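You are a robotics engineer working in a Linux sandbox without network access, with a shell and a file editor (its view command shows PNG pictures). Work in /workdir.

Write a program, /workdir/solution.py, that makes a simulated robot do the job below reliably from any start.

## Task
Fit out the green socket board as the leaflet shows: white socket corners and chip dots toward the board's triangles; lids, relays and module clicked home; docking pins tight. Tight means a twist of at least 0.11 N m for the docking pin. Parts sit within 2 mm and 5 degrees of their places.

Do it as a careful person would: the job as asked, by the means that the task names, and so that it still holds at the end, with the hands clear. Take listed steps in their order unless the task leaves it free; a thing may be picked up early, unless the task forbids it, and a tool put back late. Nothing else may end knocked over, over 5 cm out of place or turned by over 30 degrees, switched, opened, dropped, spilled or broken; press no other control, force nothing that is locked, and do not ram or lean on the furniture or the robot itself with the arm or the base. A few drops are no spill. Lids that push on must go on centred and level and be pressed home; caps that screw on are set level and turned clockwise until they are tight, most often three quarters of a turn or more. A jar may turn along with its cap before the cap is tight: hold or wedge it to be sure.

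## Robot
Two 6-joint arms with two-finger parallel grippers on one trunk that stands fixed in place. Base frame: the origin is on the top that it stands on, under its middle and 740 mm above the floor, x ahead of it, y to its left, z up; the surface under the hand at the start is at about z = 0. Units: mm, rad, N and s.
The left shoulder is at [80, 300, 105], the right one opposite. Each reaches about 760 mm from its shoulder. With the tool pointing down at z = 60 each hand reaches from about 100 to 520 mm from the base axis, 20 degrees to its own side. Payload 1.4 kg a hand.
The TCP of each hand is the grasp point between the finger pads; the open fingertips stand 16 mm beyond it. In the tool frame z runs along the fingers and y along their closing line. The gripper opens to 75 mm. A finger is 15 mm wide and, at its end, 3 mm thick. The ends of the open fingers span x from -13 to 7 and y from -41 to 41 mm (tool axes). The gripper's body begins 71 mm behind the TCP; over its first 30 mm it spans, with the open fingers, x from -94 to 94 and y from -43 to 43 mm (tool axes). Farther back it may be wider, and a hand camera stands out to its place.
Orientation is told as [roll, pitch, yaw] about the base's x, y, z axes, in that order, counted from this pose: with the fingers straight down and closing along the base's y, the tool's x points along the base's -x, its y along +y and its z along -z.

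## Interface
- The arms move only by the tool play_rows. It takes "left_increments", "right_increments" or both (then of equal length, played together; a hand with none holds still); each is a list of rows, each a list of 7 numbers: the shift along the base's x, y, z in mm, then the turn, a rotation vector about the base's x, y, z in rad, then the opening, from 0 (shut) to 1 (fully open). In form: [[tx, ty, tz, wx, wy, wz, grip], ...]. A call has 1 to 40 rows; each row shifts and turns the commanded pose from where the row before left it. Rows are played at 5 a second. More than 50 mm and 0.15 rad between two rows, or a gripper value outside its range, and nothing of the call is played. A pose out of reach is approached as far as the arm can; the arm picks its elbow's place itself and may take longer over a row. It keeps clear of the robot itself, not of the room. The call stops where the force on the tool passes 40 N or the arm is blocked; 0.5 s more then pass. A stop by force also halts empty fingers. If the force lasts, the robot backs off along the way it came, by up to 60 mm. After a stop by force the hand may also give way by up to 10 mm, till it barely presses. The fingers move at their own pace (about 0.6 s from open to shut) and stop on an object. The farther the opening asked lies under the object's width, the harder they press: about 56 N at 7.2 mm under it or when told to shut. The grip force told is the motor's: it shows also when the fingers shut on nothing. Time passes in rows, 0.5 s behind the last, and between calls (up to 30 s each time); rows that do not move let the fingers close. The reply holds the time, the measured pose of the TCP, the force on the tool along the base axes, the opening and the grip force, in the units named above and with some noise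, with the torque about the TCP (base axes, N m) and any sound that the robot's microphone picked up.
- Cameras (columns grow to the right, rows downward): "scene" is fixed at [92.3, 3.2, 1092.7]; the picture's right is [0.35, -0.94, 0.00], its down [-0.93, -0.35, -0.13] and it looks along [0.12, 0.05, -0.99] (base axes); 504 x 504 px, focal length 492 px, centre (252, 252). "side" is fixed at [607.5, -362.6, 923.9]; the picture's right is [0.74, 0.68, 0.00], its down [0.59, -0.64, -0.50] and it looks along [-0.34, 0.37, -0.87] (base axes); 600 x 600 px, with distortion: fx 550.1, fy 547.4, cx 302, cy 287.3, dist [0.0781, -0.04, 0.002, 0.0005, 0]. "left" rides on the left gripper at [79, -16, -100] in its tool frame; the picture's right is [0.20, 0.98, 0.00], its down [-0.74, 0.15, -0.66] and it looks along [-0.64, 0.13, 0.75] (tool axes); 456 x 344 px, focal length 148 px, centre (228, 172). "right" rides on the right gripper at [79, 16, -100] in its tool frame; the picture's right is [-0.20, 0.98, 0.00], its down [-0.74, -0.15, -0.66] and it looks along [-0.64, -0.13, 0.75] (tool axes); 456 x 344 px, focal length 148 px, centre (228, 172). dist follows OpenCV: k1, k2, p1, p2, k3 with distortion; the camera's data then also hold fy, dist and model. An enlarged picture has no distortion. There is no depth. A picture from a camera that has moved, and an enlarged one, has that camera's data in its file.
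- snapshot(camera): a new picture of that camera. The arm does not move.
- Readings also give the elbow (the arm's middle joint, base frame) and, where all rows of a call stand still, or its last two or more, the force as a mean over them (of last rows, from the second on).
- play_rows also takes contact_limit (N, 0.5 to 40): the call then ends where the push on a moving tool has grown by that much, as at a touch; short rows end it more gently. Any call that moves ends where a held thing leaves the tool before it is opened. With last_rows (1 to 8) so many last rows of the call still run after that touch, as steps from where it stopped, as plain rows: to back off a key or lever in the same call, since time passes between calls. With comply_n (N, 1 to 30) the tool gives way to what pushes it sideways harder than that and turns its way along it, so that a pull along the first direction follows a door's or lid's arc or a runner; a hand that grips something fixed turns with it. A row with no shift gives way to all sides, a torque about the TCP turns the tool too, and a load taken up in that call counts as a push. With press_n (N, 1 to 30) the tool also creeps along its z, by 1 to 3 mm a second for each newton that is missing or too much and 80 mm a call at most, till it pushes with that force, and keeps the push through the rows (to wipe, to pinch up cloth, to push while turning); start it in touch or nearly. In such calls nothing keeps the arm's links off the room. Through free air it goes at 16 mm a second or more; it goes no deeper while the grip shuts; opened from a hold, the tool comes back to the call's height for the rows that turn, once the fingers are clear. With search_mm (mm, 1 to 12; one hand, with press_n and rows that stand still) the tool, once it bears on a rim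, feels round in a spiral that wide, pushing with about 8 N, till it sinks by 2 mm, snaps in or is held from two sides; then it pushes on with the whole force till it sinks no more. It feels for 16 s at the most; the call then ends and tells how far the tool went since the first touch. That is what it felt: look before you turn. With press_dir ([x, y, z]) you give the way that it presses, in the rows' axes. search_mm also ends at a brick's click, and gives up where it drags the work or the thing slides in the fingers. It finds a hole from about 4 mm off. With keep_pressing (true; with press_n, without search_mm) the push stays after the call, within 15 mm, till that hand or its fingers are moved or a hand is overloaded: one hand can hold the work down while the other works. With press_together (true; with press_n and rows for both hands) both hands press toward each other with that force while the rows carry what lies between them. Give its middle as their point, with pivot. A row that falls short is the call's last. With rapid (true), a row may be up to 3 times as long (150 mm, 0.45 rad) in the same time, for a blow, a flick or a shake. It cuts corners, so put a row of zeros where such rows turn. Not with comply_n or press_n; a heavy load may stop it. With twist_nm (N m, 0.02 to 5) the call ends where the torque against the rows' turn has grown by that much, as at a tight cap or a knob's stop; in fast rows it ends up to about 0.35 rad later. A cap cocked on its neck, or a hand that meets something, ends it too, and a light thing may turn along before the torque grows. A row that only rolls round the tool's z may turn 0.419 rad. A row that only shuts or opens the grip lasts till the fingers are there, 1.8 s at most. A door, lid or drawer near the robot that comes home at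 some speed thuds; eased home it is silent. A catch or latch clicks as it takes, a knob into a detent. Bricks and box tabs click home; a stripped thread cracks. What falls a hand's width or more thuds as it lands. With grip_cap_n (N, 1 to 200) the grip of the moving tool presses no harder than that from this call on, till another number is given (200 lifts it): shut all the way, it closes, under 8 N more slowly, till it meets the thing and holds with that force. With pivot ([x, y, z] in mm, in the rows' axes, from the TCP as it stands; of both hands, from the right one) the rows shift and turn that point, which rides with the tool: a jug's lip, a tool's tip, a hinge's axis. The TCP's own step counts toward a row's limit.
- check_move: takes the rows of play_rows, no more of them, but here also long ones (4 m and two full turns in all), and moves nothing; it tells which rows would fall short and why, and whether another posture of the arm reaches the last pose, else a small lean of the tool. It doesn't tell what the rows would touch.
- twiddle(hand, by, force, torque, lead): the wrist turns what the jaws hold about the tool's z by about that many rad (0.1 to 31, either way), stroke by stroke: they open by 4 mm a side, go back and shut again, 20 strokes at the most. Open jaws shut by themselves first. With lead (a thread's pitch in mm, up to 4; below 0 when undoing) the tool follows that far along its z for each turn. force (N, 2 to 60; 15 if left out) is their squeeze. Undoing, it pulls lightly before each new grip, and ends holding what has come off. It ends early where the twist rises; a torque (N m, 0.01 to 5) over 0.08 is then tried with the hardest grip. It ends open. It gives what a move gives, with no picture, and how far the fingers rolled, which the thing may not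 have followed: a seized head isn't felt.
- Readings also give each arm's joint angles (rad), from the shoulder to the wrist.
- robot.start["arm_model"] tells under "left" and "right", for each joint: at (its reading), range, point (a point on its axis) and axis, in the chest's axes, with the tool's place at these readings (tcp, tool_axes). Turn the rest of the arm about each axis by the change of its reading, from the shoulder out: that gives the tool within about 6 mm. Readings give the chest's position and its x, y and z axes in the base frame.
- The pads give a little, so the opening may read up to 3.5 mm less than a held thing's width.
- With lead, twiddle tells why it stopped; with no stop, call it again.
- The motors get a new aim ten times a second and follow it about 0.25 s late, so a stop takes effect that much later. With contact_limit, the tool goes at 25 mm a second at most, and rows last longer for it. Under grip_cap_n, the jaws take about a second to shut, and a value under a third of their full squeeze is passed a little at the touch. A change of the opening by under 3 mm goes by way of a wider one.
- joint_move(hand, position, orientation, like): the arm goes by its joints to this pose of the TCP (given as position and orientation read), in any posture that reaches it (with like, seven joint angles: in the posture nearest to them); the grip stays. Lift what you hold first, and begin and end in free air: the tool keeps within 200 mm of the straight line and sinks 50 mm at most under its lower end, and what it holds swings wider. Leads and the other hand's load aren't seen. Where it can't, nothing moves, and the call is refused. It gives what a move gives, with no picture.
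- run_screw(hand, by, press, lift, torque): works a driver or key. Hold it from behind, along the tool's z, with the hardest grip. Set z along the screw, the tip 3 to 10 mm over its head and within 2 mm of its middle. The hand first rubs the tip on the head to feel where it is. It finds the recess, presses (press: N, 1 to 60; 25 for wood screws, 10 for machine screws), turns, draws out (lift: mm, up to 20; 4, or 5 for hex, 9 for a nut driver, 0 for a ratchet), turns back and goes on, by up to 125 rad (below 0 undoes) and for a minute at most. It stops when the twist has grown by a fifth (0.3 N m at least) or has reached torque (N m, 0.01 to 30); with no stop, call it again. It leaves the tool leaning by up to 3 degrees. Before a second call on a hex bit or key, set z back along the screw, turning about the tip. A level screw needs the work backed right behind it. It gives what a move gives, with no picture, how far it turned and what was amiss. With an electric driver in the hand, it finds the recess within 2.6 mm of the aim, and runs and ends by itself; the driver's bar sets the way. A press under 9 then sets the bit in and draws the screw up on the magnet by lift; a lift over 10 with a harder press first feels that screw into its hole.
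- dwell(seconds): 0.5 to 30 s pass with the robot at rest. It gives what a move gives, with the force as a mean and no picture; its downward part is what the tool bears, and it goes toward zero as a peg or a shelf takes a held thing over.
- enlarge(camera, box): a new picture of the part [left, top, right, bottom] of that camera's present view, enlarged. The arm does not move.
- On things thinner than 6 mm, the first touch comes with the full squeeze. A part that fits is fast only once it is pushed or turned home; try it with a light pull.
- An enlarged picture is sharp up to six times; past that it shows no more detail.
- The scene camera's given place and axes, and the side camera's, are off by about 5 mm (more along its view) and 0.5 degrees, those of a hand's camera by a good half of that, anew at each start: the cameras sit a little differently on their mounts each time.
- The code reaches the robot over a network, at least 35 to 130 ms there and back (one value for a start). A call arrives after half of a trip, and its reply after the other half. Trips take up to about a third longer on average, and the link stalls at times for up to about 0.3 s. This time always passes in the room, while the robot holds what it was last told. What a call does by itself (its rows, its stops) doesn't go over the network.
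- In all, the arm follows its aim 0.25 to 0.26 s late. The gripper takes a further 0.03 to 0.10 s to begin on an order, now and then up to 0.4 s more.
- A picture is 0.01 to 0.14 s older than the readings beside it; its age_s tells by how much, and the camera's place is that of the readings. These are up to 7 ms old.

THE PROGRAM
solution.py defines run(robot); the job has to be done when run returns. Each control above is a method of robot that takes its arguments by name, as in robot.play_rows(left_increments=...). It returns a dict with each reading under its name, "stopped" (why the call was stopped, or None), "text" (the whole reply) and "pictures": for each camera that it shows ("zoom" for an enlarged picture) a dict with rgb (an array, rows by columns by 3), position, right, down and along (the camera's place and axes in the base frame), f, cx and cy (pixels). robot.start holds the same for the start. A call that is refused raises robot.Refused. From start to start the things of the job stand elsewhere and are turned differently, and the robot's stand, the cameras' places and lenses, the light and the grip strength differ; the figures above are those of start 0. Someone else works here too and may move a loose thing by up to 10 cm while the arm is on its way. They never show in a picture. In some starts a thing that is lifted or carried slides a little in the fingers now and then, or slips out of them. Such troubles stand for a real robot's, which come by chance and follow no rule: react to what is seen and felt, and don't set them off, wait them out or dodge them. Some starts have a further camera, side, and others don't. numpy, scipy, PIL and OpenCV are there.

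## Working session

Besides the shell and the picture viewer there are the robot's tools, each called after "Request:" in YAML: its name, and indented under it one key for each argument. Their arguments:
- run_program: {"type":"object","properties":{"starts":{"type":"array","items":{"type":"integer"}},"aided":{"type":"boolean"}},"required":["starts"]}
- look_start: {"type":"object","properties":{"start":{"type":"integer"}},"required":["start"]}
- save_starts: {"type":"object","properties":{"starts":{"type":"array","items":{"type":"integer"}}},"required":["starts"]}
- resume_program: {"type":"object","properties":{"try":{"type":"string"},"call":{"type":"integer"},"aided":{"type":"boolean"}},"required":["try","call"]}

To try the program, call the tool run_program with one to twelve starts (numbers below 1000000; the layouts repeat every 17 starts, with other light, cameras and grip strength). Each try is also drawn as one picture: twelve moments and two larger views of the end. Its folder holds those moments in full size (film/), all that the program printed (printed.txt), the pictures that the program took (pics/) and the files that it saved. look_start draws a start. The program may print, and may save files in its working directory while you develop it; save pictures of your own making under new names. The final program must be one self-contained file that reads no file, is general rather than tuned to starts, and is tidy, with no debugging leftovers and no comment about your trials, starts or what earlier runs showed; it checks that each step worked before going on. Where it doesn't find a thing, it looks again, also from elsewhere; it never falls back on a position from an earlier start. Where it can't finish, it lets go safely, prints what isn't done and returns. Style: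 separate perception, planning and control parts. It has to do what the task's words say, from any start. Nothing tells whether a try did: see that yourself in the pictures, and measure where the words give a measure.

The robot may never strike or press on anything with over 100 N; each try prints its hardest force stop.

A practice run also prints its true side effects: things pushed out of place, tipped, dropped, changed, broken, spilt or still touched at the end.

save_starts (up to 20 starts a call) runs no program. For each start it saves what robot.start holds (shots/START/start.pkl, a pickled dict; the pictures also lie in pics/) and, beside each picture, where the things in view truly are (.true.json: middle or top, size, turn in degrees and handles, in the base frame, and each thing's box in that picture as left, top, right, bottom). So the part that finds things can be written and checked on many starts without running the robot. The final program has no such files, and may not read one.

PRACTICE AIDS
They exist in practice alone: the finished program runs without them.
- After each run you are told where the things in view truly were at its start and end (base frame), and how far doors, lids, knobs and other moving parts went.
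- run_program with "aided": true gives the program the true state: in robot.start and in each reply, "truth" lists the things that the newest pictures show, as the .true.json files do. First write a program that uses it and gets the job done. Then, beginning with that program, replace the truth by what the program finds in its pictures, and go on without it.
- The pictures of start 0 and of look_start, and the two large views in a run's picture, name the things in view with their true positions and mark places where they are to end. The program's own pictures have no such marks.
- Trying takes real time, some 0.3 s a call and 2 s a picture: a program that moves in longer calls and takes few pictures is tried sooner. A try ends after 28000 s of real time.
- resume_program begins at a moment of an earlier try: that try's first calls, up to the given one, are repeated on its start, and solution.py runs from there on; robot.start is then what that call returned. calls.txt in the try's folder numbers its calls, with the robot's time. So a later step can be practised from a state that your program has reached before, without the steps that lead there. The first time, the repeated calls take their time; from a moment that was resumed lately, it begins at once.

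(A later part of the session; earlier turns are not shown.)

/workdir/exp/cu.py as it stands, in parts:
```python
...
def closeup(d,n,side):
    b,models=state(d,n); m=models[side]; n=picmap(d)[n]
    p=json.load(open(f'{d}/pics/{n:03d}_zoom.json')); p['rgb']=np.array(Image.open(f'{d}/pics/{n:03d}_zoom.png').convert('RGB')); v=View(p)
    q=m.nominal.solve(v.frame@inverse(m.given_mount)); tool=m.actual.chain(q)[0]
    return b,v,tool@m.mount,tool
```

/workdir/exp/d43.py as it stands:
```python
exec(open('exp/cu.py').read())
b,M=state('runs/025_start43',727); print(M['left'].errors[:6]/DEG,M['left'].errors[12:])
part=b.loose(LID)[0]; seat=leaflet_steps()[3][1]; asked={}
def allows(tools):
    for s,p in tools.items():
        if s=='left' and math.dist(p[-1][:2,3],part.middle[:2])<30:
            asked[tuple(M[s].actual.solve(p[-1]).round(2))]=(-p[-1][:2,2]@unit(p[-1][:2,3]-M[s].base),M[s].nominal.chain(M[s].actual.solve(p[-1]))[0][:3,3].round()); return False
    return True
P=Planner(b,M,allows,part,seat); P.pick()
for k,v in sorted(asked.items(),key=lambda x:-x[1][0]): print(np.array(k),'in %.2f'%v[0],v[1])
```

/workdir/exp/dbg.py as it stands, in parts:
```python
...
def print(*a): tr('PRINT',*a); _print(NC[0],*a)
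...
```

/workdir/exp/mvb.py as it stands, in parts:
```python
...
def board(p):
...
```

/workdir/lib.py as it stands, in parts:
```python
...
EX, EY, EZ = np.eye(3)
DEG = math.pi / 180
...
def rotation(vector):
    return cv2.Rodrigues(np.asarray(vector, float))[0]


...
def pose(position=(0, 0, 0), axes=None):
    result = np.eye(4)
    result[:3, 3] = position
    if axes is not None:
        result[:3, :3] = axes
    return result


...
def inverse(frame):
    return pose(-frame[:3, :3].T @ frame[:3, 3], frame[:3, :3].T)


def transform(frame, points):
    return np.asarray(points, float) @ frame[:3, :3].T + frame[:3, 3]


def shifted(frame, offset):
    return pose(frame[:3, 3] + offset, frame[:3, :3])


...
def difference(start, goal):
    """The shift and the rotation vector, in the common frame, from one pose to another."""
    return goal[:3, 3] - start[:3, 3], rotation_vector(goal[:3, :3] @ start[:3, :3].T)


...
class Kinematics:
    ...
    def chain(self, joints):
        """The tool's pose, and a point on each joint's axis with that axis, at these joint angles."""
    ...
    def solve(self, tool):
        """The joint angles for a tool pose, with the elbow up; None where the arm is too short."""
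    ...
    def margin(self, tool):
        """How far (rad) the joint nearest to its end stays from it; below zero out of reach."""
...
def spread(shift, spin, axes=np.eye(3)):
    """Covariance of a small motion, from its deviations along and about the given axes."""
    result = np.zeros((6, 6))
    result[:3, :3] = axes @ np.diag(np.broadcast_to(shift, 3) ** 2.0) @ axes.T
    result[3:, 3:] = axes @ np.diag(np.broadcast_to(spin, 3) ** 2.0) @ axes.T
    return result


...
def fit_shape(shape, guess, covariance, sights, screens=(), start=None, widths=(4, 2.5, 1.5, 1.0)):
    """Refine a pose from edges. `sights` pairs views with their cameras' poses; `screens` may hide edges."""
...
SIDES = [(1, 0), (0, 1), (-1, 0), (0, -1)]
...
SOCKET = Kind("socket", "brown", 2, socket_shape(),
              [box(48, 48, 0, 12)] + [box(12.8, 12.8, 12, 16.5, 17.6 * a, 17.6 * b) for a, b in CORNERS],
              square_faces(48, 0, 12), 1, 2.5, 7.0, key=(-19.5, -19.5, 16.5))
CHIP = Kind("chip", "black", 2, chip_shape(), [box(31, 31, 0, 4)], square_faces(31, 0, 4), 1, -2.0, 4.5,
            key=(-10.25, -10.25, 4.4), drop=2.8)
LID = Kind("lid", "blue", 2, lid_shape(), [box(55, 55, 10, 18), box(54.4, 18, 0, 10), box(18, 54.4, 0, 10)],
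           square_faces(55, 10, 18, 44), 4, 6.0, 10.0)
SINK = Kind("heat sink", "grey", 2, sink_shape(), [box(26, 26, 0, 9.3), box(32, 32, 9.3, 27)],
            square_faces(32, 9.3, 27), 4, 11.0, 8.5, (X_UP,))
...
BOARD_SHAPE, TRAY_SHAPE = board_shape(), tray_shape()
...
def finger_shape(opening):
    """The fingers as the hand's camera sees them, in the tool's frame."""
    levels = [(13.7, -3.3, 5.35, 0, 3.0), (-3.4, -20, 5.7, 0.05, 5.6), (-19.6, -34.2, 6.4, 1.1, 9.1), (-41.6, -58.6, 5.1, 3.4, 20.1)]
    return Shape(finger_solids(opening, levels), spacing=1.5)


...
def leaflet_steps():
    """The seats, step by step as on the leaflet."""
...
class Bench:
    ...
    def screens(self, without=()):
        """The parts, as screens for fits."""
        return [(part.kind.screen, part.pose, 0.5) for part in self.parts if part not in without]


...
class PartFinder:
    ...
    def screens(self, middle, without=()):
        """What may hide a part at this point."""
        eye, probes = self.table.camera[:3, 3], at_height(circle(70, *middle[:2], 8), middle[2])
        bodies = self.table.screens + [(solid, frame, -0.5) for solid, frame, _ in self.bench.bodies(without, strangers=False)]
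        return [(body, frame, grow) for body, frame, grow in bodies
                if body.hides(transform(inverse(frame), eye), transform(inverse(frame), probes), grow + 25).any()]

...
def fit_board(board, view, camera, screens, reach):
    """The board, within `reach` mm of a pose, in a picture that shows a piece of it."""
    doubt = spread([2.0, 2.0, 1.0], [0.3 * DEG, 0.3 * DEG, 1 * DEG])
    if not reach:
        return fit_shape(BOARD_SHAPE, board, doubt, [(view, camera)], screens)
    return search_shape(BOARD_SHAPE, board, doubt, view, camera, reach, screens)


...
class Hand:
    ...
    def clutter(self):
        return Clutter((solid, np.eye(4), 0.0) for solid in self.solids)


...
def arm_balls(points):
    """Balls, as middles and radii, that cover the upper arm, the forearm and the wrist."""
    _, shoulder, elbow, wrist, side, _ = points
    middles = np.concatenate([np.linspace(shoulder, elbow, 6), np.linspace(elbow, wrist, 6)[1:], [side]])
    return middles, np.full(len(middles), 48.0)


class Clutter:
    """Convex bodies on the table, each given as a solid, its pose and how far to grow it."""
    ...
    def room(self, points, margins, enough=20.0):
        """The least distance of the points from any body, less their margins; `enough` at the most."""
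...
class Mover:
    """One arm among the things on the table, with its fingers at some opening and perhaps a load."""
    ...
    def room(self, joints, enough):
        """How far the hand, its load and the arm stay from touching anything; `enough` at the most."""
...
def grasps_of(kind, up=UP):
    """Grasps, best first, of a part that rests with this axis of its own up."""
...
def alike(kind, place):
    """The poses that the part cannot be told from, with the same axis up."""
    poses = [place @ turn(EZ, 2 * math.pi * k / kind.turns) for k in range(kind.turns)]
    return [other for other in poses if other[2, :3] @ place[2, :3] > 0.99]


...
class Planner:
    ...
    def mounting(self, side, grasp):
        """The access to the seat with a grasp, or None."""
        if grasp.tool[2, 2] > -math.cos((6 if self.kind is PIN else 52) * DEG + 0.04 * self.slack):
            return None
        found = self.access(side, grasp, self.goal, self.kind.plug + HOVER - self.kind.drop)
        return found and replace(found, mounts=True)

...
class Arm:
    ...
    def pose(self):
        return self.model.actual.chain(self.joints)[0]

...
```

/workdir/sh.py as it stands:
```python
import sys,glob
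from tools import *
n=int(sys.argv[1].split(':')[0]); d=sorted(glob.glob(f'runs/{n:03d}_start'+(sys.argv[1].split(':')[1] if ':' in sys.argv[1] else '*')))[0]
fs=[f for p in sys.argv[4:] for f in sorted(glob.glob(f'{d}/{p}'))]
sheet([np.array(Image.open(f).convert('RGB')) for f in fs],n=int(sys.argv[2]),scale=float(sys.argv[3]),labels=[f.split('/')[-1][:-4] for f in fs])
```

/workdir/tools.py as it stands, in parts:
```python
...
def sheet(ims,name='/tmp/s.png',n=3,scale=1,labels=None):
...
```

```bash
cd /workdir && cat >> exp/d43.py <<'E'
m=M['left']; seen=set()
for g in grasps_of(LID):
  for pl in alike(LID,part.pose):
    T=pl@g.tool; q=m.actual.solve(T)
    if q is None or abs(q[5])>.5 or tuple(q.round(2)) in seen: continue
    seen.add(tuple(q.round(2)))
    mv=Mover(m,P.clutter,g.width+13,tips_on_table=True); pts=transform(T,mv.points); _,ax,_=m.actual.chain(q); mid,rad=arm_balls(ax)
    own=np.linalg.norm(pts[::4,None]-mid[:6],axis=2)-rad[:6]-mv.margins[::4,None]/2
    worst=min(((Clutter([bd]).room(pts,mv.margins,10),transform(bd[1],bd[0].corners.mean(0)).round(),np.ptp(bd[0].corners,axis=0).round()) for bd in P.clutter.bodies),key=lambda x:x[0])
    print(q.round(2),'margin %.2f own %.0f'%(m.actual.margin(T),own.min()),'room %.1f'%mv.room(q,10),worst,'mount',P.mounting('left',g) is not None)
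E
./py exp/d43.py | tail -n +10; ./py sh.py 25:43 1 0.9 'm0727*'
```

```text
[ 0.26 -0.05  2.54  1.02  1.14  0.93] in -0.10 [134. 175.  25.]
[ 1.03 -0.42  2.54  0.89  1.61  0.22] margin 0.52 own 24 room -9.4 (np.float64(-9.357440213959336), array([ 49., 313.,  70.]), array([ 86.,  86., 140.])) mount True
[ 1.06 -0.6   2.62  0.85  1.64  0.24] margin 0.43 own 7 room -15.6 (np.float64(-15.617675749404839), array([ 49., 313.,  70.]), array([ 86.,  86., 140.])) mount True
[ 1.   -0.1   2.36  1.02  1.57  0.18] margin 0.51 own 55 room 10.0 (10, array([-4., 10., 65.]), array([114., 114., 130.])) mount False
[ 1.01 -0.25  2.45  0.95  1.59  0.2 ] margin 0.59 own 41 room 1.3 (np.float64(1.3263493510096396), array([ 49., 313.,  70.]), array([ 86.,  86., 140.])) mount False
[0.99 0.05 2.27 1.1  1.56 0.17] margin 0.43 own 65 room 10.0 (10, array([-4., 10., 65.]), array([114., 114., 130.])) mount False
[ 1.1  -0.79  2.71  0.82  1.68  0.27] margin 0.35 own -8 room -21.0 (np.float64(-20.942228738073766), array([ 49., 313.,  70.]), array([ 86.,  86., 140.])) mount True
[0.98 0.2  2.18 1.19 1.55 0.15] margin 0.35 own 76 room 10.0 (10, array([-4., 10., 65.]), array([114., 114., 130.])) mount False
[0.97 0.34 2.09 1.27 1.54 0.14] margin 0.27 own 82 room 4.3 (10, array([-4., 10., 65.]), array([114., 114., 130.])) mount True
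[ 1.16 -1.    2.79  0.81  1.74  0.31] margin 0.27 own -20 room -25.2 (np.float64(-25.210518228371427), array([ 49., 313.,  70.]), array([ 86.,  86., 140.])) mount True
[0.97 0.47 2.01 1.36 1.53 0.13] margin 0.18 own 86 room -10.4 (10, array([-4., 10., 65.]), array([114., 114., 130.])) mount True
[ 1.27 -1.22  2.86  0.85  1.83  0.37] margin 0.20 own -23 room -27.7 (np.float64(-27.685410839581124), array([ 49., 313.,  70.]), array([ 86.,  86., 140.])) mount True
[0.97 0.61 1.92 1.45 1.53 0.11] margin 0.09 own 90 room -23.0 (10, array([-4., 10., 65.]), array([114., 114., 130.])) mount False
[ 1.79  0.37  2.28  1.21  2.07 -0.42] margin 0.33 own 42 room -63.7 (np.float64(-27.552242512334928), array([-4., 10., 65.]), array([114., 114., 130.])) mount False
[ 1.45 -1.45  2.91  0.92  2.01  0.48] margin 0.09 own -16 room -26.5 (np.float64(-26.47760580463965), array([ 49., 313.,  70.]), array([ 86.,  86., 140.])) mount True
```

View /tmp/s.png

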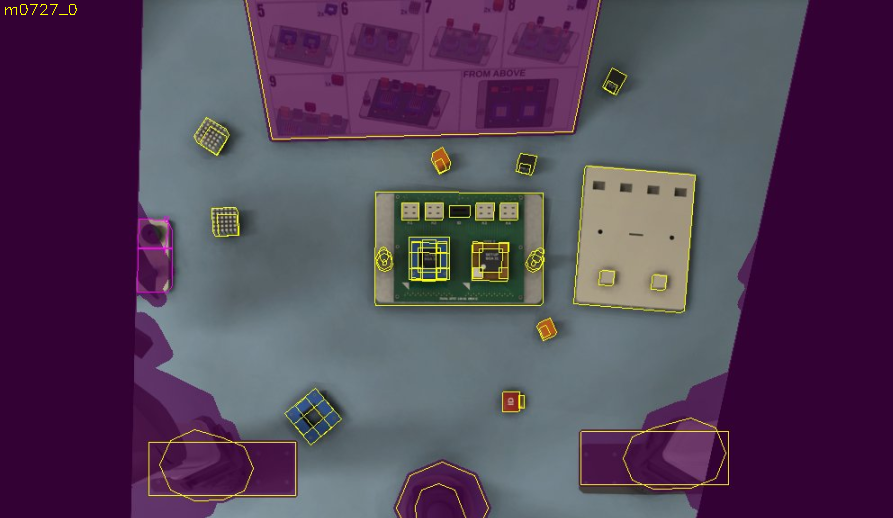

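```bash
cd /workdir && grep "choose\|work\|found\|GONE" runs/025_start34/trace.txt | awk '$1>=590 && $1<=841' | grep -v "  choose" | cut -c1-140; ./py sh.py 25:34 2 0.66 'm0563*' 'm0607*' 'm0779*' 'm0790*'
```

```text
 596  = choose (lid[452 371 9], lid on site 1, Acc(left w55 gap6 lean8 at[452 371 -0] c1.0))  
 607  = choose (lid[196 13 9], lid on site 2, Acc(right w55 gap6 lean8 at[196 13 -0] c1.0))  
 657  = choose (lid[452 371 9], lid on site 1, Acc(left w55 gap6 lean16 at[452 371 -0] c1.1))  
 688 = work None  cpu 11s
 688 work (heat sink on site 1, heat sink on site 2)
 702  = choose (heat sink[529 402 13], heat sink on site 2, Acc(left w32 gap6 lean0 at[529 402 -0] c0.9))  
 713  = choose (heat sink[529 402 13], heat sink on site 2, Acc(left w32 gap6 lean0 at[529 402 -0] c0.9))  
 724  = choose (heat sink[529 402 13], heat sink on site 2, Acc(left w32 gap6 lean0 at[529 402 -0] c0.9))  
 735  = choose (heat sink[529 402 13], heat sink on site 2, Acc(left w32 gap6 lean0 at[529 402 -0] c0.9))  
 746  = choose (heat sink[529 402 13], heat sink on site 1, Acc(left w32 gap6 lean8 at[529 402 -0] c1.0))  
 757  = choose (heat sink[529 402 13], heat sink on site 1, Acc(left w32 gap6 lean8 at[529 402 -0] c1.0))  
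 768  = choose (heat sink[529 402 13], heat sink on site 1, Acc(left w32 gap6 lean8 at[529 402 -0] c1.0))  
 779  = choose (heat sink[529 402 13], heat sink on site 1, Acc(left w32 gap6 lean8 at[529 402 -0] c1.0))  
 790  = choose (heat sink[493 196 13], heat sink on site 2, Acc(left w32 gap6 lean8 at[493 196 -0] c1.1))  
 841  = choose (heat sink[529 402 13], heat sink on site 1, Acc(left w32 gap6 lean8 at[529 402 -0] c1.2))  
```

View /tmp/s.png

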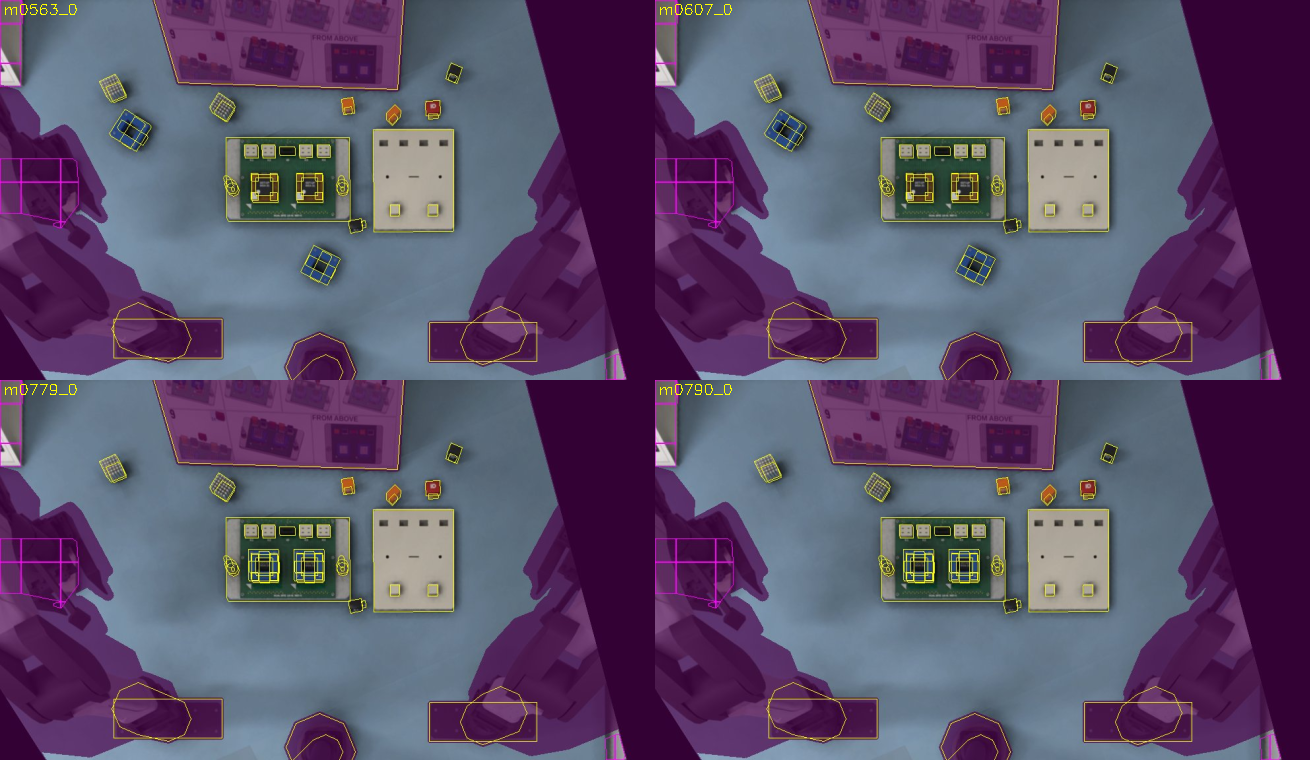

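```bash
cd /workdir && p(){ echo "== $1"; awk -v a=$2 -v b=$3 '$1>=a && $1<=b' runs/025_start$1/trace.txt | grep -v "fit_board" | cut -c1-140; }; p 37 455 467; p 39 518 532; p 43 507 517; p 43 554 564; p 41 511 520; p 34 540 549; p 37 547 556
```

```text
== 37
 455      fit_held 0.64 len 810 [-0.1 0.1 0.1][-0.1 0.3 0.4]
 455    = _measure [339.6 -75.1 30.2] OFF [1.1 -0.1 7.2][0.1 0.5 0.2] F[5 2 -0] w30.0 
 458      fit_held 0.61 len 655 [-0.3 0.1 0.3][-0.1 -0.2 0.4]
 458    = _measure [339.9 -75.5 29.9] OFF [-0.4 0.6 0.7][0.0 0.2 0.8] F[1 0 1] w30.0 
 460    = _slide_home True re 0.0 F[-4 -2 0] w30.0 
 460   = _insert False  
 461     fit_held 0.54 len 640 [0.4 -0.3 -0.5][0.5 0.2 -1.0]
 461   = _measure [340.2 -76.0 30.1] OFF [0.0 0.2 -0.2][0.6 0.5 -0.2] F[-4 -2 0] w30.0 
 461   SEATED chip along -0.1 across 0.2 h -0.2 re 0.0 sz -0.89 [0.6 0.5 -0.2] F[-4 -2 0] w30.0
 466     fit_seated 0.75 len 427 [1.2 0.1 -1.6][0.5 -4.1 0.8]
 466   SETBACK the chip on site 2 does not sit in its place
 466  PRINT Setback: the chip on site 2 does not sit in its place.
== 39
 518   _insert right chip on site 1 [300.7 61.1 29.2] [300.9 56.0 68.7]
 519      fit_held 0.65 len 786 [0.2 0.7 -0.5][-0.3 0.5 0.9]
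 519    = _measure [300.2 60.7 29.8] OFF [1.3 0.9 9.0][-0.2 0.4 0.5] F[-1 0 1] w29.7 
 521      fit_held 0.68 len 786 [-0.2 0.1 -0.1][-0.0 -0.5 -0.7]
 521    = _measure [299.0 61.4 30.4] OFF [0.3 -0.3 6.3][-0.5 0.1 -0.2] F[4 6 1] w29.7 
 523      fit_held 0.63 len 728 [-0.1 -0.2 0.1][-0.1 -0.2 -0.2]
 523    = _measure [298.5 61.6 29.8] OFF [-0.1 -0.6 2.7][-0.4 -0.3 -0.5] F[3 7 5] w29.7 
 525    = _slide_home True re 0.0 F[-0 -2 2] w29.7 
 525   = _insert False  
 526     fit_held 0.63 len 781 [-0.0 -0.8 0.8][-0.6 0.4 0.3]
 526   = _measure [298.2 61.9 29.7] OFF [-0.1 -1.5 3.8][-0.9 0.1 -0.2] F[-0 -2 2] w29.7 
 526   SEATED chip along -1.5 across -0.1 h 3.8 re 0.0 sz -0.71 [-0.9 0.1 -0.2] F[-0 -2 2] w29.7
 531     fit_seated 0.55 len 707 [0.2 -0.9 -1.0][-5.0 0.7 -0.8]
 531   SETBACK the chip on site 1 does not sit in its place
 531  PRINT Setback: the chip on site 1 does not sit in its place.
== 43
 508      fit_held 0.73 len 737 [-0.0 -1.1 1.7][0.4 0.3 0.0]
 508    = _measure [330.4 -60.3 29.5] OFF [-0.3 -0.8 2.6][0.7 0.5 -0.4] F[-0 -1 1] w29.9 
 510    = _slide_home True re 0.0 F[-2 -4 1] w29.9 
 510   = _insert False  
 511     fit_held 0.69 len 645 [0.1 0.1 -0.1][0.2 0.3 0.0]
 511   = _measure [330.3 -60.6 29.6] OFF [-0.2 -0.7 0.9][1.0 0.6 -0.3] F[-2 -4 1] w29.9 
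 511   SEATED chip along -0.7 across -0.0 h 0.9 re 0.0 sz -0.89 [1.0 0.6 -0.3] F[-2 -4 1] w29.9
 516     fit_seated 0.75 len 489 [-0.0 0.3 -2.4][-2.3 -2.0 -1.2]
 516   SETBACK the chip on site 2 does not sit in its place
 516  PRINT Setback: the chip on site 2 does not sit in its place.
== 43
 555      fit_held 0.57 len 671 [-0.1 -0.2 0.1][-0.2 0.2 -0.0]
 555    = _measure [331.8 24.1 29.1] OFF [0.6 0.4 1.2][0.2 0.7 0.1] F[-1 -1 1] w29.7 
 557    = _slide_home True re 0.0 F[-2 -1 1] w29.7 
 557   = _insert False  
 558     fit_held 0.56 len 662 [0.3 -0.0 -0.3][0.1 -0.1 -0.0]
 558   = _measure [332.2 23.7 29.3] OFF [0.9 0.4 0.8][0.3 0.5 0.1] F[-2 -1 1] w29.7 
 558   SEATED chip along 0.8 across 0.5 h 0.8 re 0.0 sz -0.70 [0.3 0.5 0.1] F[-2 -1 1] w29.7
 563     fit_seated 0.65 len 591 [1.7 -0.0 -1.7][0.5 1.2 0.4]
 563   SETBACK the chip on site 1 does not sit in its place
 563  PRINT Setback: the chip on site 1 does not sit in its place.
== 41
 512      fit_held 0.63 len 751 [0.3 0.6 1.3][0.7 -0.8 0.9]
 512    = _measure [341.9 124.0 29.3] OFF [0.4 0.7 2.9][1.1 -0.3 1.3] F[2 -4 3] w29.8 
 514    = _slide_home True re 0.0 F[-5 4 1] w29.8 
 514   = _insert False  
 515     fit_held 0.65 len 778 [-0.3 0.4 0.7][0.6 0.0 -1.0]
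 515   = _measure [342.1 124.1 29.2] OFF [0.1 1.1 3.7][1.6 -0.6 0.2] F[-5 4 1] w29.8 
 515   SEATED chip along -1.0 across 0.5 h 3.7 re 0.0 sz -0.92 [1.6 -0.6 0.2] F[-5 4 1] w29.8
 520     fit_seated 0.60 len 904 [-0.2 0.3 -0.0][0.0 0.0 -0.2]
 520 work (lid on site 1, lid on site 2)
== 34
 541      fit_held 0.68 len 660 [-0.1 0.0 -0.2][0.1 -0.3 -0.4]
 541    = _measure [336.4 116.3 29.6] OFF [0.3 0.5 1.6][1.4 -0.1 -0.1] F[4 -3 4] w29.9 
 543    = _slide_home True re 0.0 F[-2 3 2] w29.9 
 543   = _insert False  
 544     fit_held 0.66 len 750 [0.1 0.4 1.1][0.9 -0.2 -0.0]
 544   = _measure [336.7 116.9 29.2] OFF [0.4 0.8 2.8][2.9 -0.5 -0.7] F[-2 3 2] w29.9 
 544   SEATED chip along -0.6 across 0.6 h 2.8 re 0.0 sz -0.94 [2.9 -0.5 -0.7] F[-2 3 2] w29.9
 549     fit_seated 0.71 len 626 [-0.2 0.4 -1.2][1.0 1.7 0.2]
 549 work (lid on site 1, lid on site 2)
== 37
 548      fit_held 0.71 len 665 [0.2 0.1 -0.1][0.3 0.1 0.0]
 548    = _measure [341.2 -76.6 29.7] OFF [0.3 -0.3 1.6][0.6 -0.1 0.2] F[-0 -0 2] w30.1 
 550    = _slide_home True re 0.0 F[-5 -5 -1] w30.1 
 550   = _insert False  
 551     fit_held 0.72 len 698 [-0.2 -1.3 2.0][0.1 0.0 -0.5]
 551   = _measure [341.3 -76.9 29.8] OFF [0.7 -0.8 2.6][0.8 -0.2 -0.3] F[-5 -5 -1] w30.1 
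 551   SEATED chip along -0.6 across -0.9 h 2.6 re 0.0 sz -0.89 [0.8 -0.2 -0.3] F[-5 -5 -1] w30.1
 556     fit_seated 0.77 len 614 [0.2 0.6 -2.0][-2.3 -1.3 -1.5]
 556 work (lid on site 1, lid on site 2)
```

```bash
cd /workdir && cat > sh2.py <<'E'
import sys,glob
from tools import *
# sh2.py cols scale RUN:START:CALL ...
fs=[]
for a in sys.argv[3:]:
    r,s,*cs=a.split(':')
    for c in cs: fs+=sorted(glob.glob(f'runs/{int(r):03d}_start{s}/[om]{int(c):04d}*.jpg'))
sheet([np.array(Image.open(f).convert('RGB')) for f in fs],n=int(sys.argv[1]),scale=float(sys.argv[2]),labels=[f.split('start')[-1][:-4] for f in fs])
E
./py sh2.py 3 0.65 25:37:461:466 25:39:526:531 25:43:511:516:558:563 25:41:515:520 25:34:544:549
```

```text
(no output)
```

View /tmp/s.png

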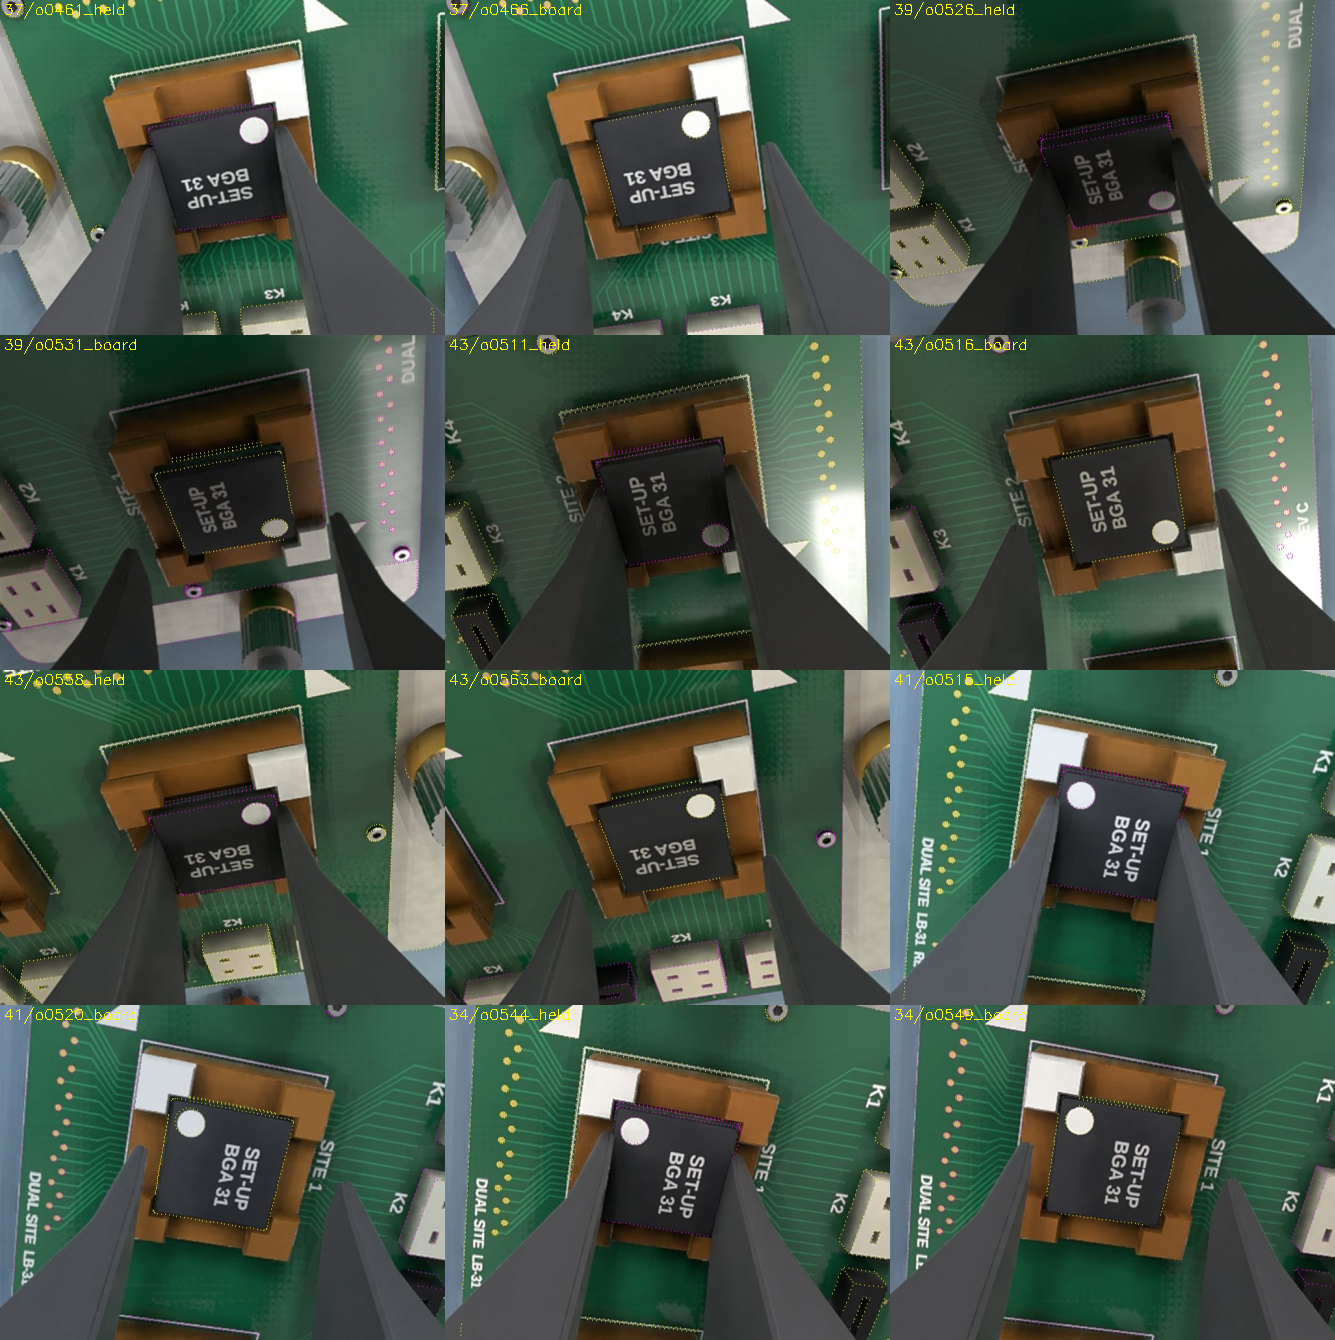

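```bash
cd /workdir && cat src/35_models.py; grep -h "fit_seated" runs/025*/trace.txt | wc -l
```

```text
# ======================================================================
# The things of the job. A part's frame lies under its middle, with z up as it is mounted.
# The board's frame lies on the table under its middle, with y toward the row of relays.
# ======================================================================

CORNERS = [(1, 1), (-1, 1), (-1, -1), (1, -1)]
SIDES = [(1, 0), (0, 1), (-1, 0), (0, -1)]
UP, DOWN, X_UP, Y_UP = (0, 0, 1), (0, 0, -1), (1, 0, 0), (0, 1, 0)
PCB_TOP, BUSH_TOP, BASE_TOP, SLOT_TOP, TRAY_TOP, PEDESTAL_TOP = 17.2, 23.7, 26.1, 26.9, 10.8, 21.0
SITES = [(-42, -22), (42, -22)]
BUSHES = [(-103, -22), (103, -22)]
RELAY_BASES = [(-68, 48), (-35, 48), (35, 48), (68, 48)]
MODULE_SLOT = (0, 48)
PIN_ENTRY = 6.3     # how high over its seat a docking pin stands when its thread starts
PEDESTALS = [(-36, -60), (36, -60)]


def board_shape():
    solids = [block("steel", 231, 150, 0, 14.2, radius=8.2), block("green", 179.8, 149.8, 14.2, PCB_TOP),
              block("black", 27.7, 11.6, PCB_TOP, SLOT_TOP, *MODULE_SLOT)]
    marks = [mark(rectangle(18.8, 2.1, *MODULE_SLOT), SLOT_TOP, -1)]
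    for x, y in SITES:
        triangle = np.array([(-37.3, -26.9), (-26.9, -37.3), (-26.9, -26.9)]) + (x, y)
        marks += [mark(rectangle(50.8, 50.8, x, y), PCB_TOP, 1), mark(rectangle(49.1, 49.1, x, y), PCB_TOP, -1),
                  mark(triangle, PCB_TOP, 1)]
        marks += [mark(circle(1.8, x + 3.6 * k, -65.1 - 1.25 * (-1) ** (k + 9), 8), PCB_TOP, 1) for k in range(-9, 10)]
        solids += [lathe("steel", [(3.8, PCB_TOP), (3.8, 23.1), (2.3, 24.1)], x + k, y - k) for k in (-18.5, 18.5)]
    for x, y in RELAY_BASES:
        solids.append(block("white", 24, 19.85, PCB_TOP, BASE_TOP, x, y))
        marks += [mark(rectangle(3.85, 1.85, x + 5.5 * a, y + 4 * b), BASE_TOP, -1) for a, b in CORNERS]
    for x, y in BUSHES:
        solids.append(lathe("brass", [(20, 14), (20, BUSH_TOP)], x, y))
        marks.append(mark(circle(8, x, y), BUSH_TOP, 0))
    solids += [lathe("steel", [(5.2, PCB_TOP), (5.2, 18.8)], x, y) for x in (-85, 85) for y in (-69, 0, 69)]
    return Shape(solids, marks, 1.5)


def tray_shape():
    marks = [mark(rectangle(16.2, 11.4, x, 68), TRAY_TOP, -1) for x in (-57, -19, 19, 57)]
    marks += [mark(rectangle(19.2, 2.4, 0, 4), TRAY_TOP, -1)] + [mark(circle(5.2, x, 4), TRAY_TOP, -1) for x in (-50, 50)]
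    return Shape([block("cream", 152, 190, 0, TRAY_TOP, radius=6.5, bevel=0.5)], marks, 2.0)


def socket_shape():
    posts = [block("white" if (a, b) == (-1, -1) else "brown", *size, 11.8, 16.5, a * x, b * y)
             for a, b in CORNERS for size, x, y in (((12.5, 7.6), 17.55, 20), ((7.6, 12.5), 20, 17.55))]
    return Shape([block("brown", 48, 48, 0, 12, radius=2.4), *posts], [mark(rectangle(30.85, 30.85), 12, -1)])


def chip_shape():
    return Shape([block("green", 31, 31, 0, 1.2), block("black", 30.9, 30.9, 1.2, 4.4, radius=0.9)],
                 [mark(circle(7.05, -10.25, -10.25), 4.4, 1)])


def lid_shape():
    legs = [block("black", 2 if a else 17.6, 2 if b else 17.6, 0, 10, 26.1 * a, 26.1 * b) for a, b in SIDES]
    screws = [mark(circle(4.4, 21.1 * a, 21.1 * b, 12), 18.2, 0) for a, b in CORNERS]
    return Shape([block("blue", 54.9, 54.9, 10, 18, radius=4.8), *legs], [mark(rectangle(26.7, 26.7), 18, 0), *screws])


def sink_shape():
    row = np.linspace(-14.38, 14.38, 6)
    return Shape([block("steel", 25.5, 25.5, 0, 9.5), block("steel", 32.1, 32.1, 9.5, 12.6),
                  *[block("steel", 3.34, 3.34, 12.6, 26.6, x, y) for x in row for y in row]])


def pin_shape():
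    return Shape([lathe("steel", [(5, 0), (5, 8)]), lathe("steel", [(19.65, 8), (19.65, 24)]),
                  lathe("steel", [(10, 24), (10, 43.5), (7.3, 49.3), (2.9, 52)])])


def relay_shape(paint):
    blades = [block("steel", 3, 1.15, -0.2, 7, 5.55 * a, 4.05 * b) for a, b in CORNERS]
    return Shape([block(paint, 22.15, 16.1, 7, 31.2, radius=1.6, bevel=0.3), *blades])


def module_shape():
    return Shape([block("red", 26.3, 12.25, 8, 30.1, radius=2.65, bevel=0.6), block("brass", 18.25, 1.05, -0.1, 8)])


def octagon(diameter, bottom, top, x=0.0, y=0.0):
    return prism("", circle(diameter * 1.04, x, y, 8), bottom, top)


def box(width, depth, bottom, top, x=0.0, y=0.0):
    return block("", width, depth, bottom, top, x, y)


@dataclass(frozen=True)
class Faces:
    """Two opposite faces that the fingers can hold: the sides, across one axis, of a box round the part's z."""
    axis: int
    size: tuple
    bottom: float
    cost: float = 0.0

    @property
    def centre(self):
        return EZ * (self.bottom + self.size[2] / 2)


@dataclass(eq=False)
class Kind:
    name: str
    paint: str              # its main colour
    count: int              # how many the job needs
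    shape: Shape            # what it looks like
    hull: list              # what it takes up
    faces: list             # where it can be held
    turns: int              # in how many turns about its z it is the same
    floor: float            # how low the fingers may reach on it when it is mounted
    plug: float             # how deep it sinks into its seat
    sides: tuple = ()       # axes that can point up when it lies on a side
    key: tuple = None       # a white spot that tells its four corners apart
    drop: float = 0.0       # how high over its seat it is let go, because the fingers reach below it
    range_error: float = 0.0    # how much farther from the camera it looks between the fingers than it is

    @property
    def attitudes(self):
        """The axes of its own that can point up when it rests."""
        return [UP, *self.sides] + [DOWN] * (self is not PIN)

    @cached_property
    def points(self):
        return np.concatenate([surface_points(solid, 8) for solid in self.hull])

    @cached_property
    def screen(self):
        return Shape(self.hull, spacing=20)

    @cached_property
    def core(self):
        return max(self.hull, key=lambda solid: np.ptp(solid.corners, axis=0).prod())

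    @cached_property
    def middle(self):
        return np.array([0, 0, self.points[:, 2].max() / 2])

    @cached_property
    def radius(self):
        return np.linalg.norm(self.shape.corners - self.middle, axis=1).max()

    def resting(self, up):
        """The part's pose with this axis of its own up, over a frame on the table under its middle."""
        tip = np.eye(3) if up == UP else rotation(EX * math.pi if up == DOWN else np.cross(up, EZ) * math.pi / 2)
        return pose(-tip @ self.middle - EZ * ((self.shape.corners - self.middle) @ tip[2]).min(), tip)


def surface_points(solid, spacing):
    """Points on a solid's corners and along its edges."""
    points = [solid.corners]
    for start, end in solid.corners[solid.sides[:, :2]]:
        points.append(np.linspace(start, end, int(np.linalg.norm(end - start) / spacing) + 2)[1:-1])
    return np.concatenate(points)


def square_faces(width, bottom, top, length=None):
    return [Faces(0, (width, length or width, top - bottom), bottom), Faces(1, (length or width, width, top - bottom), bottom)]


def relay_kind(paint):
    return Kind(f"{paint} relay", paint, 2, relay_shape(paint), [box(22, 16, 7, 31), box(14, 9, 0, 7)],
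                [Faces(1, (22, 16, 24), 7), Faces(0, (22, 16, 24), 7, 0.3), Faces(2, (14, 9, 31), 0, 2.0)],
                2, 11.0, 7.3, (X_UP, Y_UP), range_error=3.2)


PIN = Kind("docking pin", "grey", 2, pin_shape(), [octagon(5, 0, 8), octagon(20, 8, 24), octagon(10, 24, 52)],
           [Faces(1, (6, 20, 16), 8), Faces(1, (4, 10, 14), 30, 0.3)], 24, 11.0, 8.0, (X_UP,))
SOCKET = Kind("socket", "brown", 2, socket_shape(),
              [box(48, 48, 0, 12)] + [box(12.8, 12.8, 12, 16.5, 17.6 * a, 17.6 * b) for a, b in CORNERS],
              square_faces(48, 0, 12), 1, 2.5, 7.0, key=(-19.5, -19.5, 16.5))
CHIP = Kind("chip", "black", 2, chip_shape(), [box(31, 31, 0, 4)], square_faces(31, 0, 4), 1, -2.0, 4.5,
            key=(-10.25, -10.25, 4.4), drop=2.8)
LID = Kind("lid", "blue", 2, lid_shape(), [box(55, 55, 10, 18), box(54.4, 18, 0, 10), box(18, 54.4, 0, 10)],
           square_faces(55, 10, 18, 44), 4, 6.0, 10.0)
SINK = Kind("heat sink", "grey", 2, sink_shape(), [box(26, 26, 0, 9.3), box(32, 32, 9.3, 27)],
            square_faces(32, 9.3, 27), 4, 11.0, 8.5, (X_UP,))
ORANGE_RELAY, BLACK_RELAY = relay_kind("orange"), relay_kind("black")
MODULE = Kind("module", "red", 1, module_shape(), [box(26, 12, 8, 30), box(18, 2, 0, 8)],
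              [Faces(1, (26, 12, 22), 8), Faces(0, (26, 12, 22), 8, 0.3), Faces(2, (18, 8, 30), 0, 2.0)],
              2, 12.0, 8.0, (Y_UP, X_UP))
LOOK_ALIKES = [(LID,), (SOCKET, ORANGE_RELAY), (MODULE,), (CHIP, BLACK_RELAY), (SINK, PIN)]
KINDS = [kind for family in LOOK_ALIKES for kind in family]

BOARD_SHAPE, TRAY_SHAPE = board_shape(), tray_shape()
BOARD_HULL = [box(232, 152, 0, PCB_TOP), box(28, 12, PCB_TOP, SLOT_TOP, *MODULE_SLOT),
              *[box(24, 20, PCB_TOP, BASE_TOP, x, y) for x, y in RELAY_BASES],
              *[octagon(20, 14, BUSH_TOP, x, y) for x, y in BUSHES]]
TRAY_HULL = [box(152, 190, 0, TRAY_TOP), *[box(17, 17, TRAY_TOP, PEDESTAL_TOP, x, y) for x, y in PEDESTALS]]


@lru_cache(maxsize=None)
def finger_shape(opening):
    """The fingers as the hand's camera sees them, in the tool's frame."""
    levels = [(13.7, -3.3, 5.35, 0, 3.0), (-3.4, -20, 5.7, 0.05, 5.6), (-19.6, -34.2, 6.4, 1.1, 9.1), (-41.6, -58.6, 5.1, 3.4, 20.1)]
    return Shape(finger_solids(opening, levels), spacing=1.5)


def finger_solids(opening, levels):
    """Both fingers, from levels of z, back x, front x, and the inner and outer face's distance from the pad."""
    solids = []
    for sign in (-1, 1):
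        rings = [[(x, sign * (opening / 2 + y), z) for x, y in ((back, inner), (front, inner), (front, outer), (back, outer))]
                 for z, back, front, inner, outer in levels]
        solids += [Solid("black", lower, upper) for lower, upper in zip(rings, rings[1:])]
    return solids
33
```

```bash
cd /workdir && cat > exp/seat1.py <<'E'
exec(open('exp/cu.py').read())
import sys,re
def cases(pat):
    for d in sorted(glob.glob(pat)):
        for l in open(d+'/trace.txt'):
            m=re.match(r' *(\d+) +mount (left|right) (.*?) Acc',l)
            if m: side,name=m.group(2),m.group(3)
            if 'fit_seated' in l: yield d,int(l.split()[0]),side,name,l
def hyps(kind):
    half=np.ptp(kind.hull[0].corners[:,0])/2; out=[]
    for h in (kind.plug,kind.plug/2)[:1+(kind is not CHIP)]:
        out.append(pose(EZ*h))
        for a,b in SIDES: out.append(pose(EZ*h/2,rotation(np.array([b,-a,0])*math.asin(h/2/half))))
    return out
for d,n,side,name,l in cases('runs/025*'):
    seat=next(s for st in leaflet_steps() for s in st if s.name==name); kind=seat.kind
    if kind not in (CHIP,SOCKET,SINK): continue
    b,v,cam,tool=closeup(d,n,side); b.parts=[p for p in b.parts if p.mounted]; place=b.board@seat.place
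    w=np.ptp(kind.hull[-1 if kind is SINK else 0].corners[:,0])+12; fing=(finger_shape(w),tool,1.0)
    f=fit_board(b.board,v,cam,[fing,(kind.screen,shifted(place,EZ*2),2.5),*b.screens()],4); fix=f.pose@inverse(b.board); place=fix@place
    scr=[fing]+[(s,fix@p,-.5) for s,p,_ in [(BOARD_SHAPE,b.board,0),*b.screens()]]
    D=spread([.7,.7,.3],[.5*DEG,.5*DEG,2*DEG])
    flat=fit_shape(kind.shape,place,D,[(v,cam)],scr)
    alt=[fit_shape(kind.shape,place@H,spread([1.2,1.2,.3],[.7*DEG,.7*DEG,2*DEG]),[(v,cam)],scr) for H in hyps(kind)]
    print(d[-2:],n,kind.name,'flat %.2f/%.0f'%(flat.support,flat.length),np.round(difference(place,flat.pose)[0],1),' '.join('%.2f/%.0f'%(a.support,a.length) for a in sorted(alt,key=lambda a:-a.support)[:3]),'| old',l.split()[2])
E
./py exp/seat1.py
```

```text
34 363 socket flat 0.71/1744 [ 0.1 -0.  -0.1] 0.71/1765 0.69/1777 0.68/1753 | old 0.69
34 448 socket flat 0.71/1823 [0.3 0.  0. ] 0.71/1842 0.68/1842 0.68/1719 | old 0.67
34 496 chip flat 0.69/811 [-0.1  0.1 -0.4] 0.55/923 0.50/988 0.48/1060 | old 0.72
34 549 chip flat 0.62/897 [-0.2  0.5 -0.5] 0.63/1065 0.58/1113 0.58/937 | old 0.71
34 828 heat sink flat 0.69/4541 [ 0.1 -0.3  0.6] 0.51/4408 0.49/4479 0.48/4624 | old 0.67
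34 913 heat sink flat 0.71/4236 [0.3 0.2 0.5] 0.54/4371 0.52/4400 0.50/4600 | old 0.69
37 356 socket flat 0.72/1763 [ 0.2 -0.  -0. ] 0.70/1744 0.69/1698 0.67/1758 | old 0.67
37 417 socket flat 0.66/1720 [0.1 0.2 0.1] 0.63/1735 0.61/1727 0.60/1749 | old 0.65
37 466 chip flat 0.58/887 [-0.5  0.1 -0.5] 0.56/946 0.54/1016 0.54/1105 | old 0.75
37 510 chip flat 0.54/854 [ 0.3 -0.1 -0.3] 0.51/975 0.48/875 0.45/1160 | old 0.70
37 556 chip flat 0.63/808 [ 0.   0.1 -0.3] 0.65/1039 0.59/1092 0.58/897 | old 0.77
37 808 heat sink flat 0.70/4216 [-0.3  0.3  0.4] 0.47/4319 0.44/3921 0.44/4177 | old 0.69
37 869 heat sink flat 0.69/4452 [0.1 0.3 0.4] 0.51/4401 0.47/4362 0.46/4364 | old 0.68
39 357 socket flat 0.72/1750 [0.1 0.5 0.3] 0.72/1766 0.70/1755 0.67/1779 | old 0.69
39 443 socket flat 0.66/1742 [-0.  -0.1  0.2] 0.67/1763 0.65/1726 0.64/1870 | old 0.66
39 490 chip flat 0.58/855 [ 0.1 -0.3 -0.4] 0.57/1106 0.52/926 0.52/1239 | old 0.66
39 531 chip flat 0.45/840 [ 0.  -0.5 -0.1] 0.47/902 0.37/1151 0.34/862 | old 0.55
39 578 chip flat 0.63/896 [-0.1 -0.2 -0.2] 0.55/1243 0.55/927 0.54/999 | old 0.62
39 1611 heat sink flat 0.71/4185 [-0.4 -0.   0.6] 0.47/4394 0.46/4229 0.45/3891 | old 0.68
41 381 socket flat 0.68/1825 [-0.2  0.3 -0.1] 0.65/1842 0.64/1719 0.61/1859 | old 0.68
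41 423 socket flat 0.67/1815 [ 0.2  0.3 -0.2] 0.63/1735 0.61/1687 0.59/1779 | old 0.66
41 473 chip flat 0.53/854 [-0.2 -0.1 -0.2] 0.43/923 0.42/989 0.41/1175 | old 0.53
41 520 chip flat 0.61/902 [-0.2  0.3 -0.3] 0.61/1053 0.61/953 0.56/1260 | old 0.60
41 758 heat sink flat 0.70/4374 [-0.   0.3  0.6] 0.48/4439 0.48/4303 0.46/4467 | old 0.68
41 810 heat sink flat 0.70/4122 [0.4 0.3 0.6] 0.47/4389 0.45/3756 0.45/4214 | old 0.68
43 397 socket flat 0.69/1740 [-0.1 -0.1  0.1] 0.72/1761 0.69/1772 0.65/1745 | old 0.69
43 466 socket flat 0.71/1759 [ 0.1  0.1 -0.1] 0.68/1741 0.65/1758 0.65/1711 | old 0.69
43 516 chip flat 0.60/807 [-0.3 -0.4 -0.4] 0.61/1036 0.55/887 0.55/1235 | old 0.75
43 563 chip flat 0.51/857 [-0.3  0.1 -0.2] 0.45/922 0.45/978 0.42/1051 | old 0.65
43 607 chip flat 0.55/893 [ 0.2  0.1 -0.2] 0.53/1002 0.52/1247 0.52/944 | old 0.54
43 650 chip flat 0.69/771 [-0.  -0.7 -0.6] 0.55/923 0.54/985 0.53/1056 | old 0.74
43 5716 heat sink flat 0.74/4015 [-0.3 -0.   0.4] 0.53/4187 0.52/4048 0.49/3735 | old 0.73
```

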